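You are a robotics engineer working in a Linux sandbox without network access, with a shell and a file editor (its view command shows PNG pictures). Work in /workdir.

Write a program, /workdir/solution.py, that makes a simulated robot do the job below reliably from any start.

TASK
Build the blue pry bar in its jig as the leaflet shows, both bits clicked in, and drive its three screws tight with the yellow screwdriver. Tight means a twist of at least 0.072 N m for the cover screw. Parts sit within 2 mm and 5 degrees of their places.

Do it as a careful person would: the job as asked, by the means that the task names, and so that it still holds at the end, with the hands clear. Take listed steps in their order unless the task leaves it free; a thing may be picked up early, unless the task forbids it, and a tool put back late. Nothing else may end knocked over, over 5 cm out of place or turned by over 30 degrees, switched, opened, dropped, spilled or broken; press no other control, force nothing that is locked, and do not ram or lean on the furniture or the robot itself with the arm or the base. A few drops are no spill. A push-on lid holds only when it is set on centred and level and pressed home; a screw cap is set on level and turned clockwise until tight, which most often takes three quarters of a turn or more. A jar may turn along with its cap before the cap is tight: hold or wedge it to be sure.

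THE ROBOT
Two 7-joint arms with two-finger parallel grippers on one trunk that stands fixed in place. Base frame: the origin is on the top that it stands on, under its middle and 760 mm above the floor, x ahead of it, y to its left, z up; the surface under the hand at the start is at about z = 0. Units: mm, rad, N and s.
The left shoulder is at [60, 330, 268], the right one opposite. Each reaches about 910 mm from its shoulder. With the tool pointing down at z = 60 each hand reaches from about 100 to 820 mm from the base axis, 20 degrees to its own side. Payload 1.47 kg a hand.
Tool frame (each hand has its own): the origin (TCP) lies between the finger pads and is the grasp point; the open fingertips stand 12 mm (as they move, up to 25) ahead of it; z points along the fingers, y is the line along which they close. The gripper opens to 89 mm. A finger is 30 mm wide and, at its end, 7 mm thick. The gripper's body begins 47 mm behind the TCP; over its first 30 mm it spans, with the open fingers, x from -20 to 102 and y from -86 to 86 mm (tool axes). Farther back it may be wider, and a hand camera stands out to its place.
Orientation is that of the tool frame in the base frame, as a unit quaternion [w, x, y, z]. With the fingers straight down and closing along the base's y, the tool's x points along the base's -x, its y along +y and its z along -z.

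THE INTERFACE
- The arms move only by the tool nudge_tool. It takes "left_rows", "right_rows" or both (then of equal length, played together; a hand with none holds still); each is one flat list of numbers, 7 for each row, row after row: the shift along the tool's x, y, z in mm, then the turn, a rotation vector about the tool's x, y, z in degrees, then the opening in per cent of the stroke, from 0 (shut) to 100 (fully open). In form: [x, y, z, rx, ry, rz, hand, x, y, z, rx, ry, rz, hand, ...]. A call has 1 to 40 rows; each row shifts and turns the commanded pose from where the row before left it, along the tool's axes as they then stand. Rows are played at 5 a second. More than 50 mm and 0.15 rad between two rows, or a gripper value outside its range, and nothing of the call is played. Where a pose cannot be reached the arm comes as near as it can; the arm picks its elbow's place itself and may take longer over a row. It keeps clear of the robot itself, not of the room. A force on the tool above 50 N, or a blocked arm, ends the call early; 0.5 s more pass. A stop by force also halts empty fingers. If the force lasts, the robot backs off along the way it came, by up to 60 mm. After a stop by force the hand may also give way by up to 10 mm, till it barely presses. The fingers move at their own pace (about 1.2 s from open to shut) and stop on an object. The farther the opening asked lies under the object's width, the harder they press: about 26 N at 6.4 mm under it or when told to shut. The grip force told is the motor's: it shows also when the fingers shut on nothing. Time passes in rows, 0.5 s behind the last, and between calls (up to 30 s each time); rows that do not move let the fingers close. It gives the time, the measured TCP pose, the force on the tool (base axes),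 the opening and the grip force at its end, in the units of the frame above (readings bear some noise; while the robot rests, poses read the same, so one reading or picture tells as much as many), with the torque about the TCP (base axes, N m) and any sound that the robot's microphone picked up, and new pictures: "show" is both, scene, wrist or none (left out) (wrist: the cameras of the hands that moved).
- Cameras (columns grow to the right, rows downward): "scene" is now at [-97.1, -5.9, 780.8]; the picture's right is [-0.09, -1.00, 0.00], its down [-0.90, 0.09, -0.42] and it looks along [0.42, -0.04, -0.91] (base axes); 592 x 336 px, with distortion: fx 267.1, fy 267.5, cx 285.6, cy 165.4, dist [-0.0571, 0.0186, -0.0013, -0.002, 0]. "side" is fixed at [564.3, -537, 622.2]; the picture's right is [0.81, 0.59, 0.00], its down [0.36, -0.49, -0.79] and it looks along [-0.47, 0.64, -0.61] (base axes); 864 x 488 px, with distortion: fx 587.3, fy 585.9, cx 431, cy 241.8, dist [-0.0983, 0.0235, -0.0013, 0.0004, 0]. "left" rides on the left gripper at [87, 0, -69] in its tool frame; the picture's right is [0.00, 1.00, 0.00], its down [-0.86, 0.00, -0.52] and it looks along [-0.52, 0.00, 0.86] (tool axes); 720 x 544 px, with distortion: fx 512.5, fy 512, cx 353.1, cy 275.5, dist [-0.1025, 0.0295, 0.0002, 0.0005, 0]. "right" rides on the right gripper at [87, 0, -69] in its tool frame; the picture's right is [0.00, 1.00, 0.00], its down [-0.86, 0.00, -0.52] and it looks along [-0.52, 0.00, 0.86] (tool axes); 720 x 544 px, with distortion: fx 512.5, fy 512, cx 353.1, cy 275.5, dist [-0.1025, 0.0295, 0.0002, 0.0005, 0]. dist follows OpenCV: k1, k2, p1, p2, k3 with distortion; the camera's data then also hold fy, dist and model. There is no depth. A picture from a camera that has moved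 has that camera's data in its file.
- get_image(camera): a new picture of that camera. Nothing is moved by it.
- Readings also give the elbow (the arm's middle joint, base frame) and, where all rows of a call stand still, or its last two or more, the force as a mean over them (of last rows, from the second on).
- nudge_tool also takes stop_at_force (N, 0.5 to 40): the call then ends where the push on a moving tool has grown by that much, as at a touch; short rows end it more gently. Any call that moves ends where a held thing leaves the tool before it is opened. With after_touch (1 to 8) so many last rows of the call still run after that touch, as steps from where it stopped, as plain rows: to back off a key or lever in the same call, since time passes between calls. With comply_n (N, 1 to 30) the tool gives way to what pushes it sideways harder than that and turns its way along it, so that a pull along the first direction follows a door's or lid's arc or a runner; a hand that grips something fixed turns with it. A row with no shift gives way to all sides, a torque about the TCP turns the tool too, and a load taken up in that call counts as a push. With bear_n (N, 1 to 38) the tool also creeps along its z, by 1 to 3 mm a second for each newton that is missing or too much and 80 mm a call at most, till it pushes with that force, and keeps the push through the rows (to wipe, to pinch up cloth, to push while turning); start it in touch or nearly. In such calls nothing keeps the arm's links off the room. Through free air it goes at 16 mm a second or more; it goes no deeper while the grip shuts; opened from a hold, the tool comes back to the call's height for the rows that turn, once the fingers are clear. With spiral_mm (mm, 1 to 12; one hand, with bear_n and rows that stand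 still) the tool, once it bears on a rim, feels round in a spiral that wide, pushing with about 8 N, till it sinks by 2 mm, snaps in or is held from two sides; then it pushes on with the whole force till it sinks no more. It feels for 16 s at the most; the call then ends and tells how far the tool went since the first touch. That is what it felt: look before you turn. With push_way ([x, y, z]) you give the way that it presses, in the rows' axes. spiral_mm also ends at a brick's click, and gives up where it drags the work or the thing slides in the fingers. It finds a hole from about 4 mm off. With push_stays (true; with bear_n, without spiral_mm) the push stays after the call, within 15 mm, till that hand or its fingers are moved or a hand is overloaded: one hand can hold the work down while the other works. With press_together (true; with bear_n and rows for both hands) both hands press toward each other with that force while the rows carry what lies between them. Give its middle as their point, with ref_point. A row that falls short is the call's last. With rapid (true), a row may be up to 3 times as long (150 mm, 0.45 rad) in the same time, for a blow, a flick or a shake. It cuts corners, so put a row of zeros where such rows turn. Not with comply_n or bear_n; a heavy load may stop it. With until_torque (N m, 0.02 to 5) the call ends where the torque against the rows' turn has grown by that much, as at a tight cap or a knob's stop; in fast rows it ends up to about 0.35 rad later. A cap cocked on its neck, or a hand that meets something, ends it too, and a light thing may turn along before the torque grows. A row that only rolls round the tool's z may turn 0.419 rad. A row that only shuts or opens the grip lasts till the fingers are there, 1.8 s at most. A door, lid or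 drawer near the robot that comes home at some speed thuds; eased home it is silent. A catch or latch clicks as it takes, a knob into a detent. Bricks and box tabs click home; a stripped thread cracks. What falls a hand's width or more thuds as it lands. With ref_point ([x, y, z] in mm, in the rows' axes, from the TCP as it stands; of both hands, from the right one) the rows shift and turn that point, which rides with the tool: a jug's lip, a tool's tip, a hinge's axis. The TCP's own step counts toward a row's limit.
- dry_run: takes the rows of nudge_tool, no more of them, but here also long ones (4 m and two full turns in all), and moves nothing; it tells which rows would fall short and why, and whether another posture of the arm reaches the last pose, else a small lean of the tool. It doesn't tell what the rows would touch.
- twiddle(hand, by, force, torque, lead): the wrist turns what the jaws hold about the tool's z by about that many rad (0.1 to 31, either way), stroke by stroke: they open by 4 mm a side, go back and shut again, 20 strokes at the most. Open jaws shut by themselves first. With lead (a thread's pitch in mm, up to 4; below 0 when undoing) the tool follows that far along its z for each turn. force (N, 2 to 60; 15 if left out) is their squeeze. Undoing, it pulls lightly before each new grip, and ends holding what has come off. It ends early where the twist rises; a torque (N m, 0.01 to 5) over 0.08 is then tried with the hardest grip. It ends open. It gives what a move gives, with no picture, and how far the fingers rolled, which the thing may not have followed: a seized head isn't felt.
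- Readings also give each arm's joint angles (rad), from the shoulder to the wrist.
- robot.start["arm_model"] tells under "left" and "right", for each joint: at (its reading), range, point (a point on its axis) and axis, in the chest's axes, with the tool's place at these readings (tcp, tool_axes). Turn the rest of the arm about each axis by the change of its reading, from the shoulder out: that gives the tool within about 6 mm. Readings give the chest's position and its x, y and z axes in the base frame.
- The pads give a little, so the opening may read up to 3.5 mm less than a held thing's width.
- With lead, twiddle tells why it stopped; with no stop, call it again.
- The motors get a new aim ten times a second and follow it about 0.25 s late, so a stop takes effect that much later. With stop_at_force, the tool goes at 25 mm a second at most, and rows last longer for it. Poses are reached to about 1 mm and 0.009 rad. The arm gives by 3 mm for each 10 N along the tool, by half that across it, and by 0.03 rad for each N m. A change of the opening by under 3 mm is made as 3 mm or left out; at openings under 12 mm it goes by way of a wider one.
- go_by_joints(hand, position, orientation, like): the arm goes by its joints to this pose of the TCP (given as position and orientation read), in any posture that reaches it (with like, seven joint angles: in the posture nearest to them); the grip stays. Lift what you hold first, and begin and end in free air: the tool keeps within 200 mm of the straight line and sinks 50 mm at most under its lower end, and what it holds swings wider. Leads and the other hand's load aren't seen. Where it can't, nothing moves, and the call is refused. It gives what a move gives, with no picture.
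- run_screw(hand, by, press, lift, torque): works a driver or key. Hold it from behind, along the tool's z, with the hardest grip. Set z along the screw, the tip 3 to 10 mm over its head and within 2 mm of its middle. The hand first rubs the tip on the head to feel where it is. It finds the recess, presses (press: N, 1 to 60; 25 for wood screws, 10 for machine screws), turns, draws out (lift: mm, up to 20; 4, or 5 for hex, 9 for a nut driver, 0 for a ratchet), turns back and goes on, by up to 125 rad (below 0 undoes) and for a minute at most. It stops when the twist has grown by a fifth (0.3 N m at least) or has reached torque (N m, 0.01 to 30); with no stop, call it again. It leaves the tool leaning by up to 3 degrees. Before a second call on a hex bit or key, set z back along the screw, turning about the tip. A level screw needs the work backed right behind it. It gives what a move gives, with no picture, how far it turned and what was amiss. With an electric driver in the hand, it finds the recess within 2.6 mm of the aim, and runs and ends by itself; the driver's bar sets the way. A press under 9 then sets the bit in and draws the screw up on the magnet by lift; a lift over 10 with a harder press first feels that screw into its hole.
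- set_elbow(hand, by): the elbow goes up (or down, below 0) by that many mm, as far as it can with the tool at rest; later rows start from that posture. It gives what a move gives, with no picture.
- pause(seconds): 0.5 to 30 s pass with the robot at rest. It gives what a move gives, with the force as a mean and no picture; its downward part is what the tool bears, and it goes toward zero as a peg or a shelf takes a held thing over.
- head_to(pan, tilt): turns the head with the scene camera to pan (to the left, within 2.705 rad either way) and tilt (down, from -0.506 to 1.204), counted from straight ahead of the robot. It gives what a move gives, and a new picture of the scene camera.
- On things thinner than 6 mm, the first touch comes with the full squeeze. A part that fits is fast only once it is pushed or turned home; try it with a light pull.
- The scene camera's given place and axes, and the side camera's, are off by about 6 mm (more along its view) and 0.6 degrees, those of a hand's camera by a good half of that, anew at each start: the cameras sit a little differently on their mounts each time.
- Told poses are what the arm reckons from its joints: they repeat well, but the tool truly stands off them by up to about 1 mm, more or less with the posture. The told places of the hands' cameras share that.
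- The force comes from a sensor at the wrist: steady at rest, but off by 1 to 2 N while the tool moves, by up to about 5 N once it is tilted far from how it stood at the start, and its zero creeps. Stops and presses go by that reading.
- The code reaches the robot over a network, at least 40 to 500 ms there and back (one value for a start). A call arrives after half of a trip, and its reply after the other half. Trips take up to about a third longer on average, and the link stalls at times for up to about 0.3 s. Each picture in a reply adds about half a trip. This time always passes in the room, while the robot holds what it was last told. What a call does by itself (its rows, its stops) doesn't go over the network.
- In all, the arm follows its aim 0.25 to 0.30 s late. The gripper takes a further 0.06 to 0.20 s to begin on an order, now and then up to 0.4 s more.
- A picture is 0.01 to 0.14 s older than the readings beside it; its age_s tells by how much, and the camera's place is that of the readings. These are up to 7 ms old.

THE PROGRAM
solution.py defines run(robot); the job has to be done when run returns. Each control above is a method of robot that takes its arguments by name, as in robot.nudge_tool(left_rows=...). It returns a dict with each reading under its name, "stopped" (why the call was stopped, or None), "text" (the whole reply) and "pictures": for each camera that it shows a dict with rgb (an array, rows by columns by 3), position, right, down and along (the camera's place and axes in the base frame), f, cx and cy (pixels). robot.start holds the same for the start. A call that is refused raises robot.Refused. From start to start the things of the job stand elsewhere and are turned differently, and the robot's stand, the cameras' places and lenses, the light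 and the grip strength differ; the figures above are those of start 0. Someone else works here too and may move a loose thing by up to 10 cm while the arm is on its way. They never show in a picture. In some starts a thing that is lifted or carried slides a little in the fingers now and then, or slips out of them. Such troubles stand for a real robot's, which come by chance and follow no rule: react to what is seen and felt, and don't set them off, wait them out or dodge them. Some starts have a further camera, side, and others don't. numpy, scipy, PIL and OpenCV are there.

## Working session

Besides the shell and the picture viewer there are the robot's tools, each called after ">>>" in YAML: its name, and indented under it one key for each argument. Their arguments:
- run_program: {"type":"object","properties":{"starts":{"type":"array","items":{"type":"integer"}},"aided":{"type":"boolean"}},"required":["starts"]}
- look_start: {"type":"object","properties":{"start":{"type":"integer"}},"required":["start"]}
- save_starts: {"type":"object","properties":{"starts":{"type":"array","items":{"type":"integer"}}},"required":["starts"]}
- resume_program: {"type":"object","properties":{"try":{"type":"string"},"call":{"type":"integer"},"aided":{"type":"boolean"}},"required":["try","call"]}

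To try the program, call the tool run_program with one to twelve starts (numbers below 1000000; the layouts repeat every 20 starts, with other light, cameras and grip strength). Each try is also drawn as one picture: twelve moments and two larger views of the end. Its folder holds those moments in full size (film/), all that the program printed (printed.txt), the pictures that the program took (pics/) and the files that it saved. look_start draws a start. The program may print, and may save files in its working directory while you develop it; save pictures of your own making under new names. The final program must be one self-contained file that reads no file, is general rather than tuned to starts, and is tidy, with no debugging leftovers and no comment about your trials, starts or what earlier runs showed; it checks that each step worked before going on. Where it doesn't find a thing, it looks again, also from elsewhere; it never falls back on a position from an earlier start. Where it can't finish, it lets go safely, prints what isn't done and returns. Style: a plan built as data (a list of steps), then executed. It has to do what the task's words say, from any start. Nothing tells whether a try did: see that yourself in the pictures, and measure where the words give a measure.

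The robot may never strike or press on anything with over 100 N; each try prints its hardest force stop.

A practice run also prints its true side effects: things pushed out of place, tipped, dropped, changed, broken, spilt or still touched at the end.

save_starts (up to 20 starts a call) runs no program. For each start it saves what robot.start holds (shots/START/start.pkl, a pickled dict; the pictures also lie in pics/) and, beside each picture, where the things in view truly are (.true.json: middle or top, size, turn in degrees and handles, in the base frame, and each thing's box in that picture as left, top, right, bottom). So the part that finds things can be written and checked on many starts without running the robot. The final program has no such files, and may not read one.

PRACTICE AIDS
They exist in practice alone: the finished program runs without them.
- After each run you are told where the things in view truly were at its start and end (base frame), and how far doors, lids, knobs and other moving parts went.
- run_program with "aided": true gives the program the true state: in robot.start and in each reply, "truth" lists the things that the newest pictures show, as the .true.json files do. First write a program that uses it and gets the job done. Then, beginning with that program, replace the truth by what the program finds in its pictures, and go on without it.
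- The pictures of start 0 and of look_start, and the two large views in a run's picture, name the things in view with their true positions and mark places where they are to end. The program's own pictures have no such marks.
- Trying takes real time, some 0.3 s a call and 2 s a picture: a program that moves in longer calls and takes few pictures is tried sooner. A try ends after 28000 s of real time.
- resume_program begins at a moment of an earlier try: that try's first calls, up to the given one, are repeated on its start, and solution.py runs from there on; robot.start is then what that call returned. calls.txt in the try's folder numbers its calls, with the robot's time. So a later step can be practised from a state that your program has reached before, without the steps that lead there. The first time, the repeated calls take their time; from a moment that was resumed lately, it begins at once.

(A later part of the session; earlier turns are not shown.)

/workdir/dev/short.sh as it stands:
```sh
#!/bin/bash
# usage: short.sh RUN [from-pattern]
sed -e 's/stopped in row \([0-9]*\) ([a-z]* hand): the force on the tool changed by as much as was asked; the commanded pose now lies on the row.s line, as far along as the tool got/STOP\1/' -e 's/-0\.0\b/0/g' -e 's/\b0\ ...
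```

```bash
cd /workdir; ls; ls dev; dev/short.sh 042_start427 . 120 | grep "NOTE\|turned\|bar\|TROUBLE"
```

```text
bak
dev
pics
runs
shots
solution.py
start0
an1.py
ba0.py
ba1.py
ba_drv.py
ba_jig.pkl
ba_tray.pkl
base0.py
brief.py
build.sh
cal1.pkl
cal1.py
cal2.py
call.py
edit.py
lay.py
layouts.pkl
logwrap.py
m_fallen.py
m_find.py
m_grasp.py
m_head.py
m_job.py
m_job_draft.py
m_job_v1.py
m_job_v2.py
m_job_v3.py
m_motion.py
m_shapes.py
m_vision.py
mont.py
motion0.py
mounts.pkl
resume.sh
short.sh
sum.sh
t_bar.py
t_bitheld.py
t_board.py
t_close.py
t_fallen.py
t_find.py
t_grip.py
t_grip2.py
t_heads.py
t_held.py
t_leaf.py
t_leaf2.py
t_room.py
t_room2.py
t_seated.py
t_seated2.py
t_seated3.py
t_short.py
t_sight.py
t_tilt.py
t_trace.py
t_truth.py
t_twist.py
t_weight.py
tools.py
vis0.py
x_collect.py
x_drag.py
x_drive.py
x_drop.py
x_hand.py
x_meet.py
x_out.py
x_probe.py
x_reach.py
x_reach2.py
x_reach3.py
x_slide.py
x_slip.py
#284 NOTE in 198.80 -0.30 (31.0, 0, 142.0)
#285 NOTE 1.5 199.80 -2.80 (32.0, 0, 142.0)
#286 NOTE rocked 1.5 200.50 -1.30 (31.0, 0, 142.0)
#287 NOTE rocked 3 202.20 -1.30 (31.0, 0, 142.0)
#288 NOTE rocked 4.5 203.60 -1.40 (31.0, 0, 142.0)
#289 NOTE up 220.70 -1.50 (31.0, 0, 142.0)
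#298   turned -1.19 None
#299 NOTE in 200.40 -1.10 (31.0, 0, -148.0)
#300 NOTE 1.5 202.00 -1.40 (31.0, 0, -148.0)
#301 NOTE rocked 1.5 202.00 -1.20 (31.0, 0, -148.0)
#302 NOTE rocked 3 203.50 -1.50 (31.0, 0, -148.0)
#303 NOTE rocked 4.5 205.00 -1.30 (31.0, 0, -148.0)
#304 NOTE up 222.30 -1.40 (31.0, 0, -148.0)
#312   turned 0.59 the twist has grown
#313 NOTE in 196.20 -0.10 (31.0, 0, 151.0)
#314 NOTE 1.5 198.00 -1.20 (31.0, 0, 151.0)
#315 NOTE rocked 1.5 197.60 -1.00 (31.0, 0, 151.0)
#316 NOTE rocked 3 199.40 -1.60 (31.0, 0, 151.0)
#317 NOTE rocked 4.5 200.50 -1.20 (31.0, 0, 151.0)
#318 NOTE up 218.10 -1.20 (31.0, 0, 151.0)
#331   turned -0.79 the bit has left its recess
#332 NOTE in 192.80 -0.80 (31.0, 0, -160.0)
#333 NOTE 1.5 194.60 -1.60 (31.0, 0, -161.0)
#334 NOTE rocked 1.5 194.00 -1.20 (31.0, 0, -161.0)
#335 NOTE rocked 3 195.60 -1.60 (31.0, 0, -161.0)
#336 NOTE rocked 4.5 197.30 -1.50 (31.0, 0, -161.0)
#337 NOTE up 214.80 -1.30 (31.0, 0, -161.0)
#344   turned 0.91 the bit has left its recess
#345 NOTE in 172.80 -0.80 (31.0, 0, -160.0)
#346 NOTE 1.5 174.00 -1.60 (31.0, 0, -160.0)
#347 NOTE rocked 1.5 174.40 -2.20 (31.0, 0, -160.0)
#348 NOTE rocked 3 175.80 -1.50 (31.0, 0, -160.0)
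#349 NOTE rocked 4.5 177.00 -2.30 (31.0, 0, -160.0)
#350 NOTE up 195.00 -2.10 (31.0, 0, -160.0)
#358   turned -1.17 None
#359 NOTE in 194.40 -0.40 (31.0, 0, -50.0)
#360 NOTE 1.5 195.30 -1.50 (31.0, 0, -50.0)
#361 NOTE rocked 1.5 196.00 -2.10 (31.0, 0, -50.0)
#362 NOTE rocked 3 196.50 -2.20 (31.0, 0, -50.0)
#363 NOTE rocked 4.5 198.60 -2.70 (31.0, 0, -50.0)
#364 NOTE up 216.40 -2.50 (31.0, 0, -50.0)
#373   turned 0.87 the twist has grown
#374 NOTE in 193.00 -1.40 (31.0, 0, 149.0)
#375 NOTE 1.5 194.80 -2.70 (31.0, 0, 149.0)
#376 NOTE rocked 1.5 194.20 -2.70 (31.0, 0, 149.0)
#377 NOTE rocked 3 195.70 -2.20 (31.0, 0, 149.0)
#378 NOTE rocked 4.5 197.20 -2.60 (31.0, 0, 149.0)
#379 NOTE up 215.20 -2.40 (31.0, 0, 149.0)
#388   turned 0.07 the twist has grown
#389 NOTE in 193.00 -1.30 (31.0, 0, 141.0)
#390 NOTE 1.5 194.70 -2.10 (31.0, 0, 141.0)
#391 NOTE rocked 1.5 194.30 -2.40 (31.0, 0, 141.0)
#392 NOTE rocked 3 195.80 -2.80 (31.0, 0, 141.0)
#393 NOTE rocked 4.5 197.40 -2.30 (31.0, 0, 141.0)
#394 NOTE up 215.00 -2.00 (31.0, 0, 141.0)
#400   bar 0.72 0.60 [0.9 0.2 -0.9|0.3 -0.1 -0.5]
#408 == step 20 check_bar cpu 11
#410   bar 0.82 0.58 [4.2 0 1.7|-0.2 -0.5 0.1]
#420   bar 0.85 0.66 [-0.2 0.1 -0.3|0.3 0.3 0]
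```

```bash
cd /workdir; cat dev/build.sh; dev/short.sh 042_start427 . 140 | tail -60; wc -l dev/m_head.py dev/m_shapes.py dev/m_vision.py dev/m_find.py dev/m_fallen.py dev/m_motion.py dev/m_grasp.py dev/m_job.py
```

```text
#!/bin/bash
# usage: build.sh [-l] files...   (-l adds the dev logging wrapper)
cd /workdir/dev
if [ "$1" = "-l" ]; then shift; L=logwrap.py; fi
cat m_head.py m_shapes.py m_vision.py m_find.py m_fallen.py m_motion.py m_grasp.py "$@" $L > ../solution.py
python3 -c "import ast;ast.parse(open('/workdir/solution.py').read())"
#336 NOTE rocked 4.5 197.30 -1.50 (31.0, 0, -161.0)
#337 NOTE up 214.80 -1.30 (31.0, 0, -161.0)
#339   tip 0.89 [7.5, -0.8, 154.6] [6.7, -1.0, 154.6]
#339   jig 0.59 [205.1 -149.4 -0.7|0 0 -100.5]
#340   jig 0.71 [205.9 -148.8 0.2|-0.1 0 -100.4]
#342   touched 0.13 [-0.2, -0.7, 0.1] [7.2, -1.0, 154.8]
#344   turned 0.91 the bit has left its recess
#345 NOTE in 172.80 -0.80 (31.0, 0, -160.0)
#346 NOTE 1.5 174.00 -1.60 (31.0, 0, -160.0)
#347 NOTE rocked 1.5 174.40 -2.20 (31.0, 0, -160.0)
#348 NOTE rocked 3 175.80 -1.50 (31.0, 0, -160.0)
#349 NOTE rocked 4.5 177.00 -2.30 (31.0, 0, -160.0)
#350 NOTE up 195.00 -2.10 (31.0, 0, -160.0)
#352   tip 0.89 [7.4, -1.2, 154.5] [7.5, -0.8, 154.5]
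#352   jig 0.68 [205.3 -148.8 -0.5|-0.1 0.1 -100.0]
#353   jig 0.63 [205.8 -148.7 -0.6|0 0 -100.5]
#355   touched -1.34 [0.6, -0.4, -0.6] [6.6, -1.9, 155.7]
#358   turned -1.17 None
#359 NOTE in 194.40 -0.40 (31.0, 0, -50.0)
#360 NOTE 1.5 195.30 -1.50 (31.0, 0, -50.0)
#361 NOTE rocked 1.5 196.00 -2.10 (31.0, 0, -50.0)
#362 NOTE rocked 3 196.50 -2.20 (31.0, 0, -50.0)
#363 NOTE rocked 4.5 198.60 -2.70 (31.0, 0, -50.0)
#364 NOTE up 216.40 -2.50 (31.0, 0, -50.0)
#366   tip 0.89 [7.1, -1.2, 155.7] [7.0, -1.3, 155.7]
#366   jig 0.65 [205.1 -149.2 -0.5|-0.1 0 -100.4]
#367   jig 0.73 [205.4 -149.1 0.2|0 0 -100.2]
#370   touched 2.20 [0.4, 0.6, -1.0] [7.2, -1.3, 154.0]
#373   turned 0.87 the twist has grown
#374 NOTE in 193.00 -1.40 (31.0, 0, 149.0)
#375 NOTE 1.5 194.80 -2.70 (31.0, 0, 149.0)
#376 NOTE rocked 1.5 194.20 -2.70 (31.0, 0, 149.0)
#377 NOTE rocked 3 195.70 -2.20 (31.0, 0, 149.0)
#378 NOTE rocked 4.5 197.20 -2.60 (31.0, 0, 149.0)
#379 NOTE up 215.20 -2.40 (31.0, 0, 149.0)
#381   tip 0.89 [7.8, -1.1, 153.6] [7.8, -1.1, 153.6]
#381   jig 0.62 [204.8 -149.2 -1.2|0 0 -100.6]
#382   jig 0.75 [205.5 -148.6 0.1|-0.1 0 -100.2]
#385   touched -1.05 [0.4, -0.7, -1.2] [7.3, -1.2, 154.9]
#388   turned 0.07 the twist has grown
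#389 NOTE in 193.00 -1.30 (31.0, 0, 141.0)
#390 NOTE 1.5 194.70 -2.10 (31.0, 0, 141.0)
#391 NOTE rocked 1.5 194.30 -2.40 (31.0, 0, 141.0)
#392 NOTE rocked 3 195.80 -2.80 (31.0, 0, 141.0)
#393 NOTE rocked 4.5 197.40 -2.30 (31.0, 0, 141.0)
#394 NOTE up 215.00 -2.00 (31.0, 0, 141.0)
#400   bar 0.72 0.60 [0.9 0.2 -0.9|0.3 -0.1 -0.5]
#403   gripped -0.44 22.00 [0.6, 2.6, 1.9] [208.3 -137.6 53.1|-179.8 -0.1 -100.6]
#408 == step 20 check_bar cpu 11
#410   bar 0.82 0.58 [4.2 0 1.7|-0.2 -0.5 0.1]
#413   gripped 0.16 22.00 [0.1, 0.2, -0.7] [207.7 -140.5 57.0|180.0 -0.6 -100.0]
#420   bar 0.85 0.66 [-0.2 0.1 -0.3|0.3 0.3 0]
#420 == step 21 slide_jig_back cpu 15
#420 == step 22 return_driver cpu 15
#424 meeting right 59.77 [266.4 -21.5 201.1|180.0 -43.6 80.0]
#429   driver 0.60 [-2.2 -0.4 0.2|0 -1.1 -0.5]
#432   taken 26.00 [-2.4, 1.3, 0]
#448 screwdriver survey 0.52 [347.9 -74.7 15.0|0 0.5 -104.7] 0.31 [341.4 -161.4 19.5|0 0 92.6] 0.27 [316.8 -173.9 9.4|0 -0.1 68.2] 0.22 [369
#448   home [3.8 5.7 -2.9|-0.1 -2.4 -1.5]
#448 == step 23 clear_hands cpu 17
    83 dev/m_head.py
   266 dev/m_shapes.py
   205 dev/m_vision.py
   197 dev/m_find.py
   202 dev/m_fallen.py
   209 dev/m_motion.py
   106 dev/m_grasp.py
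  1116 dev/m_job.py
  2384 total
```

```bash
cd /workdir; sed -n 1,420p dev/m_job.py
```

```text
# ---------------------------------------------------------------- the job

class Part:
    """How a part is handled.

    seat: its pose in the bar's frame; onto: the parts that it is lined up with; hold: where along it and how high
    the fingertips go; span: where along it they may go; width: what they grip; drop: how far over its seat it is
    let go; lead: how far over its seat it may first touch; rests: the heights at which a small part lies on the
    bench, on the board or in its holder.
    """

    def __init__(self, kind, seat, onto, hold, span, width, drop, lead, rests=()):
        self.kind, self.shape, self.seat, self.onto = kind, SHAPES[kind], seat, onto
        self.hold, self.span, self.width, self.drop, self.lead, self.rests = hold, span, width, drop, lead, rests

    def grasp(self, yaw):
        return pose((self.hold[0], 0, self.hold[1] + finger_reach(self.width)), pointing_down(yaw))


PLATES = ('back plate', 'core', 'cover plate')
BIT = ((-3, -3.8), (-9, 4), 7.3, .8, 1.5, (3.2, 11.2, 19.2))
SCREW = ((0, 10.5), (-9, 10), 8.8)
PARTS = {
    'back plate': Part('back plate', flat(0, 0, 0), (), (0, -3), (-20, 29), 22, 0., 7.5),
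    'core': Part('core', flat(0, 0, 4), PLATES[:1], (8, -2), (-20, 29), 22, 2., 11.3),
    'red bit': Part('red bit', flat(POCKETS[0], 0, 13), ('core',), *BIT),
    'green bit': Part('green bit', flat(POCKETS[1], 0, 13, 180), ('core',), *BIT),
    'cover plate': Part('cover plate', flat(0, 0, 10), PLATES[:2], (0, -2.3), (-20, 29), 22, 2.3, 5.3),
    'clip': Part('clip', flat(PINS[0], 0, 13), PLATES, (14, .8), (6, 37), 11.6, 0., 2.6, (0, 8, 16)),
    'rear screw': Part('screw', flat(SCREW_HOLES[0], 0, 5), ('cover plate', 'clip'), *SCREW, 1.5, 9.5, (0, 10)),
    'middle screw': Part('screw', flat(SCREW_HOLES[1], 0, 5), PLATES[1:], *SCREW, 1., 8, (0, 10)),
    'front screw': Part('screw', flat(SCREW_HOLES[2], 0, 5), PLATES[1:], *SCREW, 1., 8, (0, 10)),
}
BAR = pose((-13.4, 0, 22))
CLICK_DEPTH, BIT_AIM, TUBE_WIDTH = 4.6, -.25, 8.
PECKS = [(0, 0), (0, 0), (1.1, 0), (-1.1, 0), (0, 1), (0, -1), (2.2, 0), (-2.2, 0)]
BENCH = (60, 420, -560, 380)
STATIONS = [(-45, 325), (45, 330), (128, 450)]
LEVELS = {'jig': [0], 'screwdriver': [15.5], 'screw': [16, 25]}
CARRY, TRAVEL, HIGH = 82., 105., 390.
DRIVER_GRASPS = {'left': pose((84, 0, 14), pointing_down(0)), 'right': pose((42, 0, 14), pointing_down(0)),
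                 'butt': pose((30, 0, 0), rot('y', 90) @ rot('z', 180))}
DRIVER_WIDTH, DRIVER_HEIGHT = 31., 240.
MEETING = np.array([270., 0., 190.])
TWIST = .12


def at_height(T, z):
    return raised(T, z - T[2, 3])


def levelled(T):
    return flat(*T[:3, 3], bearing(T[:3, 0]))


def around(T, reach):
    return (T[0, 3] - reach, T[0, 3] + reach, T[1, 3] - reach, T[1, 3] + reach)


def from_jig(jig, points):
    """How far these points lie from the jig's foot, seen from above."""
    return norm((abs(carry(inv(jig), points)[..., :2]) - (110, 33)).clip(0))


def driver_outline(T):
    """Points along the lying screwdriver, and the room that it and the fingers at its neck need there."""
    return [(carry(T, (x, 0, 0)), 22 if x < 65 else 34 if x < 105 else 9) for x in range(0, 205, 10)]


def kind_of(name):
    return PARTS[name].kind if name in PARTS else name


def need(condition, trouble):
    if not condition:
        raise Trouble(trouble)


class Job:
    def __init__(self, robot):
        self.left, self.right = Hand(robot, 'left'), Hand(robot, 'right')
        self.robot, self.hand = robot, None
        self.surveyed, self.surveys, self.emptied = [], 0, {}
        self.jig, self.built, self.slid = None, {}, np.zeros(3)
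        self.tried, self.missed, self.turned = [], [], {}
        self.driver_home = self.driver_rest = None
        self.board, self.earlier, self.doubts, self.fumbles = None, [], Counter(), 0

    # ---- hands

    def free_hands(self):
        return [hand for hand in (self.left, self.right) if not hand.load]

    def other(self, hand):
        return self.left if hand is self.right else self.right

    def swing_by(self, hand, stations):
        """Rises and swings round the shoulder, elbow up."""
        if hand.aim[2, 3] < HIGH - 90:
            inward = unit((hand.shoulder - hand.aim[:3, 3]) * (1, 1, 0)) * max(0, hand.radius(hand.aim[:3, 3]) - 540)
            hand.go(hand.eased(at_height(hand.aim, max(hand.aim[2, 3], CARRY))),
                    *(hand.eased(at_height(pose(inward) @ hand.aim, z)) for z in (210, HIGH - 60) if z > hand.aim[2, 3]))
        for way, radius in stations:
            hand.swing_to(hand.station(way, radius, HIGH))

    def park(self, hand):
        """Takes the hand out of the other's way; with the screwdriver in it, it stays low over the bench."""
        if hand is self.hand:
            self.hand = None
        if hand.load and not hand.parked:
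            hand.go(at_height(hand.aim, DRIVER_HEIGHT), hand.station(30, 310, DRIVER_HEIGHT), step=30)
        elif not hand.parked:
            way = hand.side * bearing(hand.aim[:3, 3] - hand.shoulder)
            self.swing_by(hand, [s for s in STATIONS if s[0] > way - 30])
        hand.parked = True

    def use(self, hand):
        """Parks the other hand and brings this one over the bench."""
        self.park(self.other(hand))
        if hand is not self.hand:
            if not hand.load:
                self.swing_by(hand, STATIONS[hand.parked::-1])
            self.hand, hand.parked = hand, False

    def travel(self, T, height=TRAVEL):
        """Poses that lead to T over everything on the bench."""
        hand = self.hand
        way = [at_height(P, max(P[2, 3], height)) for P in (hand.aim, T)]
        if hand.room(*hand.path(*way)) < min(-2, hand.room(hand.aim, T) - 2):
            way = map(hand.eased, (way[0], *hand.path(*way)))
        return *way, T

    def beside(self, T, by):
        """T shifted along the line of its fingers, to the side where the arm has more room."""
        return self.hand.eased(max((T @ pose((0, y, 0)) for y in (-by, by)), key=self.hand.room))

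    # ---- looking

    def survey(self, places=None):
        """Pictures of the whole bench, from these places or from other ones each time."""
        hand = self.hand
        x, y = [(290, -40), (290, -40), (260, 10), (305, -10), (270, -65)][self.surveys % 5]
        self.surveys += 1
        hand.opening = 0 if hand.load else STROKE
        places = places or [pose((x, y + dy * hand.side, 320), pointing_down(180, 25)) for dy in (225, 40, -145)]
        if hand.aim[2, 3] < DRIVER_HEIGHT:
            hand.go(hand.eased(at_height(hand.aim, DRIVER_HEIGHT if hand.load else 200)))
        hand.swing_to(places[0])
        self.surveyed, self.emptied = [hand.look(T) for T in places], {}
        for view in self.surveyed if hand.load else ():
            view.blinds.append((SHAPES[hand.load], view.tool @ hand.held))
        return self.surveyed

    def check_camera(self, name):
        """Measures how the hand's camera is mounted and how it shows colours."""
        hand = getattr(self, name)
        self.use(hand)
        views = self.survey()
        mount, share = calibrate(views)
        dbg('calibrated', hand.name, share, inv(MOUNT) @ mount)
        need(share > .4, f'the {name} camera does not show its fingers')
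        hand.mount, hand.tint = mount, tint_of(views)
        hand.glare = np.mean([view.rgb.min(2) > 250 for view in views])
        for view in views:
            view.camera, view.tint = view.tool @ hand.mount, hand.tint
        self.left.leaflet = self.right.leaflet = find_leaflet(views)
        dbg('leaflet', hand.leaflet, 'glare', hand.glare)

    def note_bench(self):
        """Keeps pictures of the bench, against which a thing shows once it has fallen."""
        self.use(self.right)
        self.surveys = 1
        self.earlier.insert(0, self.survey())

    def overview(self):
        self.use(self.hand or self.right)
        return self.surveyed or self.survey()

    def assembly(self, with_jig=True):
        """All that is in the jig, as one shape in the jig's frame."""
        shape = Shape()
        shape.spots = SHAPES['jig'].spots
        if with_jig:
            shape.add(SHAPES['jig'], np.eye(4))
        for name, T in self.built.items():
            shape.add(PARTS[name].shape, T)
            if name in ('core', 'cover plate'):
                shape.spots = [(colour, carry(T, spots)) for colour, spots in SHAPES[name].spots] + shape.spots[-1:]
        return shape

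    def sighted(self, kind, views, area=BENCH):
        """Where a loose thing of this kind may be, as (score, pose); what several pictures show comes first."""
        levels = LEVELS.get(kind, [6, 18, 34])
        area = (area[0], min(area[1], self.right.leaflet - 5), *area[2:])
        if kind == 'screw':
            found = [find_heads(view, area, levels) for view in views]
        else:
            shape = self.assembly() if kind == 'jig' else SHAPES[kind]
            found = [find_shape(view, shape, area, levels) for view in views]
        placed = [T for name, seat in self.built.items() if PARTS[name].kind == kind
                  for T in (self.jig @ seat, self.emptied.get(name, self.jig @ seat))]
        ranked = [(score + sum(max([s * np.exp(-(norm((U - T)[:3, 3]) / 7) ** 2) for s, U in others], default=0)
                               for others in found), T)
                  for score, T in sum(found, []) if all(apart(T, P) > 14 for P in placed)]
        return distinct(sorted(((score / 2, T) for score, T in ranked), key=lambda f: -f[0]), 6, 14)

    def sight(self, kind):
        """As sighted, in the survey; where that shows nothing clearly, the other hand looks as well."""
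        found = self.sighted(kind, self.overview())
        if not found or found[0][0] < .5:
            self.use(self.other(self.hand))
            found = sorted(found + self.sighted(kind, self.survey()), key=lambda f: -f[0])
        dbg(kind, 'survey', *sum(found[:4], ()))
        need(found and found[0][0] > .2, f'the {kind} is not in sight')
        return found

    def find_jig(self):
        views = self.overview()
        found = self.sighted('jig', views)
        if self.jig is not None:
            stayed = [settle(view, self.assembly(), self.jig) for view in views]
            found = sorted(found + [(min(3 * score, max(score, .55)), T) for score, T in stayed], key=lambda f: -f[0])
        dbg('jig', *sum(found[:2], ()))
        need(found and found[0][0] > .5, 'the jig is not in sight')
        self.jig = at_height(levelled(found[0][1]), 0)

    def see_jig(self, views, others=()):
        """Measures the jig again near its last place."""
        whole = self.assembly()
        T = views[-1].search(whole, self.jig, offsets((5, .7), (5, .7), None, None, None, (2, .5)), 2, others)[0]
        T, share = refine(views, whole, at_height(levelled(T), 0), (3, 3, 1.5, .2, .2, 2), others)
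        dbg('  jig', share, T)
        need(share > .35, 'the jig is not where it was')
        self.jig = T

    # ---- making room

    def seat(self, name):
        """Where the part is to go, by the parts that it is lined up with."""
        part = PARTS[name]
        seats = [self.built[n] @ inv(PARTS[n].seat) @ part.seat for n in part.onto] or [BAR @ part.seat]
        return self.jig @ flat(*np.mean(seats, 0)[:2, 3], (BAR @ part.seat)[2, 3], bearing(np.mean(seats, 0)[:3, 0]))

    def ways(self, name, T, jig, step=90):
        """Each way to take the part at T and set it in: (mm to spare, hand, its pose, the grasp in its frame)."""
        part = PARTS[name]
        sources = [flat(*T[:3, 3], yaw) for yaw in range(0, 360, step)] if part.kind == 'screw' else [levelled(T)]
        return [(hand.room(S @ grasp, jig @ BAR @ part.seat @ grasp), hand, S, grasp)
                for hand in (self.left, self.right) for S in sources for grasp in map(part.grasp, (0, 180))]

    def obstacles(self, with_driver):
        """Points on the bench that the jig must keep away from, and by how much."""
        views = self.overview()
        things = [(p, 8) for p in carry(find_board(views, BENCH)[1], SHAPES['board'].edges[:, :3])]
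        things += [(T[:3, 3], 22) for score, T in self.sighted('screw', views) if score > .6]
        things += [((self.right.leaflet, y, 0), 25) for y in range(BENCH[2], BENCH[3], 10)]
        for _, T in self.sighted('screwdriver', views)[:with_driver]:
            things += driver_outline(T)
        points, margins = map(np.array, zip(*things))
        clear = from_jig(self.jig, points) > 0
        return points[clear], margins[clear]

    def free_shift(self, spare, obstacles):
        """The shortest slide of the jig that leaves the arms some room and brings it no nearer to anything."""
        points, margins = obstacles
        least = np.minimum(margins, from_jig(self.jig, points) - 2)
        for wanted, shift in product((12, 5), sorted(offsets((120, 4), (120, 4), None, None, None, None)[:, :3], key=norm)):
            if all((from_jig(pose(t * shift) @ self.jig, points) >= least).all() for t in (1, .75, .5, .25)):
                if spare(pose(shift) @ self.jig, wanted):
                    return shift

    def make_room(self, name=None, T=None):
        """Slides the jig, if need be, to where the parts, and the one at T as it lies, can be brought over their seats."""
        at_source = name and max(hand.room(S @ grasp) for _, hand, S, grasp in self.ways(name, T, self.jig))

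        def spare(jig, margin):
            holes = carry(jig @ BAR, [(x, 0, 0) for x in SCREW_HOLES])
            nearest = min(norm((holes - centre)[:, :2]).min() - radius for centre, radius in
                          ((self.right.shoulder, 165), (self.left.shoulder, 220), (np.zeros(3), 135)))
            return (nearest > margin
                    and all(max(way[0] for way in self.ways(other, jig @ BAR @ part.seat, jig, 360)) > margin / 2
                            for other, part in PARTS.items() if other not in self.built)
                    and (not name or max(way[0] for way in self.ways(name, T, jig)) > min(margin / 2, at_source - 1)))

        for _ in range(4):
            if spare(self.jig, -1):
                return
            obstacles = self.obstacles(True)
            shift = self.free_shift(spare, obstacles)
            dbg('shift', shift)
            if shift is None:
                need(self.free_shift(spare, self.obstacles(False)) is not None, 'there is no room to work at the jig')
                self.set_driver_aside()
            else:
                self.slide_jig(shift, obstacles[0])
        raise Trouble('the jig does not come to where there is room')

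    def slide_jig(self, shift, points):
        """Grips the jig across its foot and slides it along the bench."""
        def merit(way):
            hand, x, lean, grasp = way
            ends = [T @ grasp for T in (self.jig, pose(shift) @ self.jig)]
            beside = np.vstack([carry(T, [(dx, y, 18) for dx in (-12, 12) for y in (-48, 48)]) for T in ends])
            clear = norm(beside[:, None, :2] - points[:, :2]).min()
            return min(hand.room(*ends), 20) + min(clear, 25) - .1 * abs(x) - .2 * lean + 10 * (hand is self.right)

        hand, _, _, grasp = max(((hand, x, lean, pose((x, 0, 5 + .26 * lean), pointing_down(yaw, lean)) @ pose((0, 0, -finger_reach(66))))
                                 for hand in self.free_hands() for x in (-92, -50, 0, 50, 92)
                                 for lean in (0, 20) for yaw in (0, 180)), key=merit)
        self.use(hand)
        dbg('slide', hand.name, grasp, hand.room(self.jig @ grasp))
        hand.opening = STROKE
        self.see_jig([hand.look(*self.travel(raised(self.jig @ grasp, 70)))])
        goal = levelled(self.jig) @ grasp
        hand.opening = 80
        hand.go(raised(goal, 25))
        need(hand.feel(goal, 5, 2) < 3, 'a finger met something beside the jig')
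        unloaded = hand.force[2]
        hand.grip(0)
        need(abs(hand.gap - 65) < 4, 'the fingers missed the jig')
        start = hand.at
        for rise in (3.5, 1.5, 1.5, 1.5):
            hand.go(raised(hand.aim, rise), step=1.8)
            dbg('  lifted', unloaded - hand.force[2], (hand.at - start)[2, 3])
            if unloaded - hand.force[2] > 8 or (hand.at - start)[2, 3] > 1.5:
                break
        for _ in range(4):
            before, rest = hand.at, (shift - (hand.at - start)[:3, 3]) * (1, 1, 0)
            hand.feel(pose(rest) @ hand.aim, 25, 2.5)
            dbg('  slid', rest, (hand.at - start)[:3, 3], hand.force, hand.gap, bool(hand.reply['stopped']))
            if apart(hand.at, pose(shift) @ start) < 4 or apart(hand.at, before) < 1.5:
                break
        hand.go(pose(((hand.at - hand.aim)[:3, 3]) * (1, 1, 0)) @ at_height(hand.aim, start[2, 3] + .5), step=1.8)
        moved_by = (hand.at - start)[:3, 3] * (1, 1, 0)
        self.jig, self.slid = pose(moved_by) @ self.jig, self.slid + moved_by
        hand.grip(80)
        hand.go(raised(hand.aim, 25), step=8)
        hand.opening = STROKE
        self.see_jig([hand.look(raised(hand.aim, 45))])

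    def slide_jig_back(self):
        """Undoes the jig's slide where that was long or took it to the screwdriver's place."""
        for _ in range(3):
            in_the_way = self.driver_home is not None and any(from_jig(self.jig, p) < room - 4
                                                              for p, room in driver_outline(self.driver_home))
            if norm(self.slid) < (12 if in_the_way else 35):
                return
            self.slide_jig(-self.slid, self.obstacles(not self.right.load)[0])
        raise Trouble('the jig does not slide')

    # ---- parts

    def stands_free(self, name, T):
        """Whether the part at T is a screw outside the board's tubes."""
        return PARTS[name].kind == 'screw' and norm((carry(self.board, TUBES) - T[:3, 3])[:, :2]).min() > 10

    def choose(self, name, T):
        """The way to handle the part that has room, sees the bar, clears what is near and has not failed yet."""
        part, ground = PARTS[name], self.stands_free(name, T) and self.ground()

        def merit(way):
            room, hand, S, grasp = way
            inward = -(part.seat @ grasp)[0, 0] * part.seat[0, 3] / 10
            tips = carry(S @ grasp, [(x, y, 25) for x in (-15, 15) for y in (-17, 17)])
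            twist = abs(hand.twist(self.seat(name) @ grasp))
            blocked = sum(ground.clearance(carry(S @ grasp, hand_points(round(part.width), margin) + 25 * UP)) < 0
                          for margin in (0, 4, 8, 12, 16, 20)) if ground else 0
            return (min(room, 25) + 8 * (hand is self.hand) + inward + 2 * min(from_jig(self.jig, tips).min(), 6)
                    - twist / 20 - 5 * blocked - 60 * hand.glare - 9 * self.failures(name, hand, S @ grasp))

        _, hand, S, grasp = max(self.ways(name, T, self.jig, 15 if ground else 90), key=merit)
        self.use(hand)
        return S, grasp

    def likeliest(self, kind, found):
        """The best of these (score, pose), counting less what has led to nothing; it is noted as such until it is confirmed."""
        T = max(found, key=lambda f: f[0] * .5 ** sum(k == kind and apart(U, f[1]) < 12 for k, U in self.missed))[1]
        self.missed.append((kind, T))
        return T

    def failures(self, name, hand, G):
        return sum(n == name and h is hand and apart(G, U) < 25 and angle(U[:3, 0], G[:3, 0]) < 15 for n, h, U in self.tried)

    def locate(self, name):
        """Finds the part and looks at it closely from two sides; gives its pose and the grasp in its frame."""
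        part = PARTS[name]
        round_ = part.kind == 'screw'
        T = self.likeliest(part.kind, self.sight(part.kind))
        if round_:
            self.board = find_board(self.overview(), BENCH)[1]
        for _ in range(3):
            self.make_room(name, T)
            aimed, grasp = self.choose(name, T)
            hand = self.hand
            dbg('  hand', hand.name, heading((aimed @ grasp)[:3, :3]), hand.room(aimed @ grasp, self.seat(name) @ grasp))
            hand.opening = STROKE
            over = at_height(aimed @ grasp @ pose((10 if part.width > 20 else -30, 0, 0)), TRAVEL)
            first = hand.look(*self.travel(self.beside(over, 40)))
            found = self.sighted(part.kind, [first], around(T, 110 if part.width > 20 else 60))
            dbg('  first', *sum(found[:2], ()))
            need(found and found[0][0] > .3, f'the {name} is not where it was')
            T = max(found, key=lambda f: f[0] * (1.5 if round_ and apart(f[1], aimed) < 16 else 1))[1]
            T = pose(T[:3, 3], aimed[:3, :3]) if round_ else T
            if apart(T, aimed) < 20 and angle(T[:3, 0], aimed[:3, 0]) < 20:
                break
        self.tried.append((name, hand, T @ grasp))
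        hand.opening = part.width + 20
        second = hand.look(raised(levelled(T) @ grasp, 35))
        sight = unit(first.camera[:3, 3] - T[:3, 3])
        shape, sigma = (SHAPES['head'], (3, 3, 3, .01, .01, .01)) if round_ else (part.shape, (3, 3, 3, 1, 3 if part.width > 20 else .01, 3))
        T, share = max((refine([first, second], shape, pose(sight * d) @ T, sigma) for d in steps(20, 2)), key=lambda t: t[1])
        dbg('  second', share, T)
        need(share > .35, f'the {name} is not where it was')
        self.missed.pop()
        rest = min((0, 8) if self.stands_free(name, T) else part.rests, key=lambda z: abs(z - T[2, 3]), default=np.inf)
        if abs(rest - T[2, 3]) < 3.2:
            sight = second.camera[:3, 3] - T[:3, 3]
            T = refine([first, second], shape, pose(sight * (rest - T[2, 3]) / sight[2]) @ T, (3, 3, .25, *sigma[3:]))[0]
```

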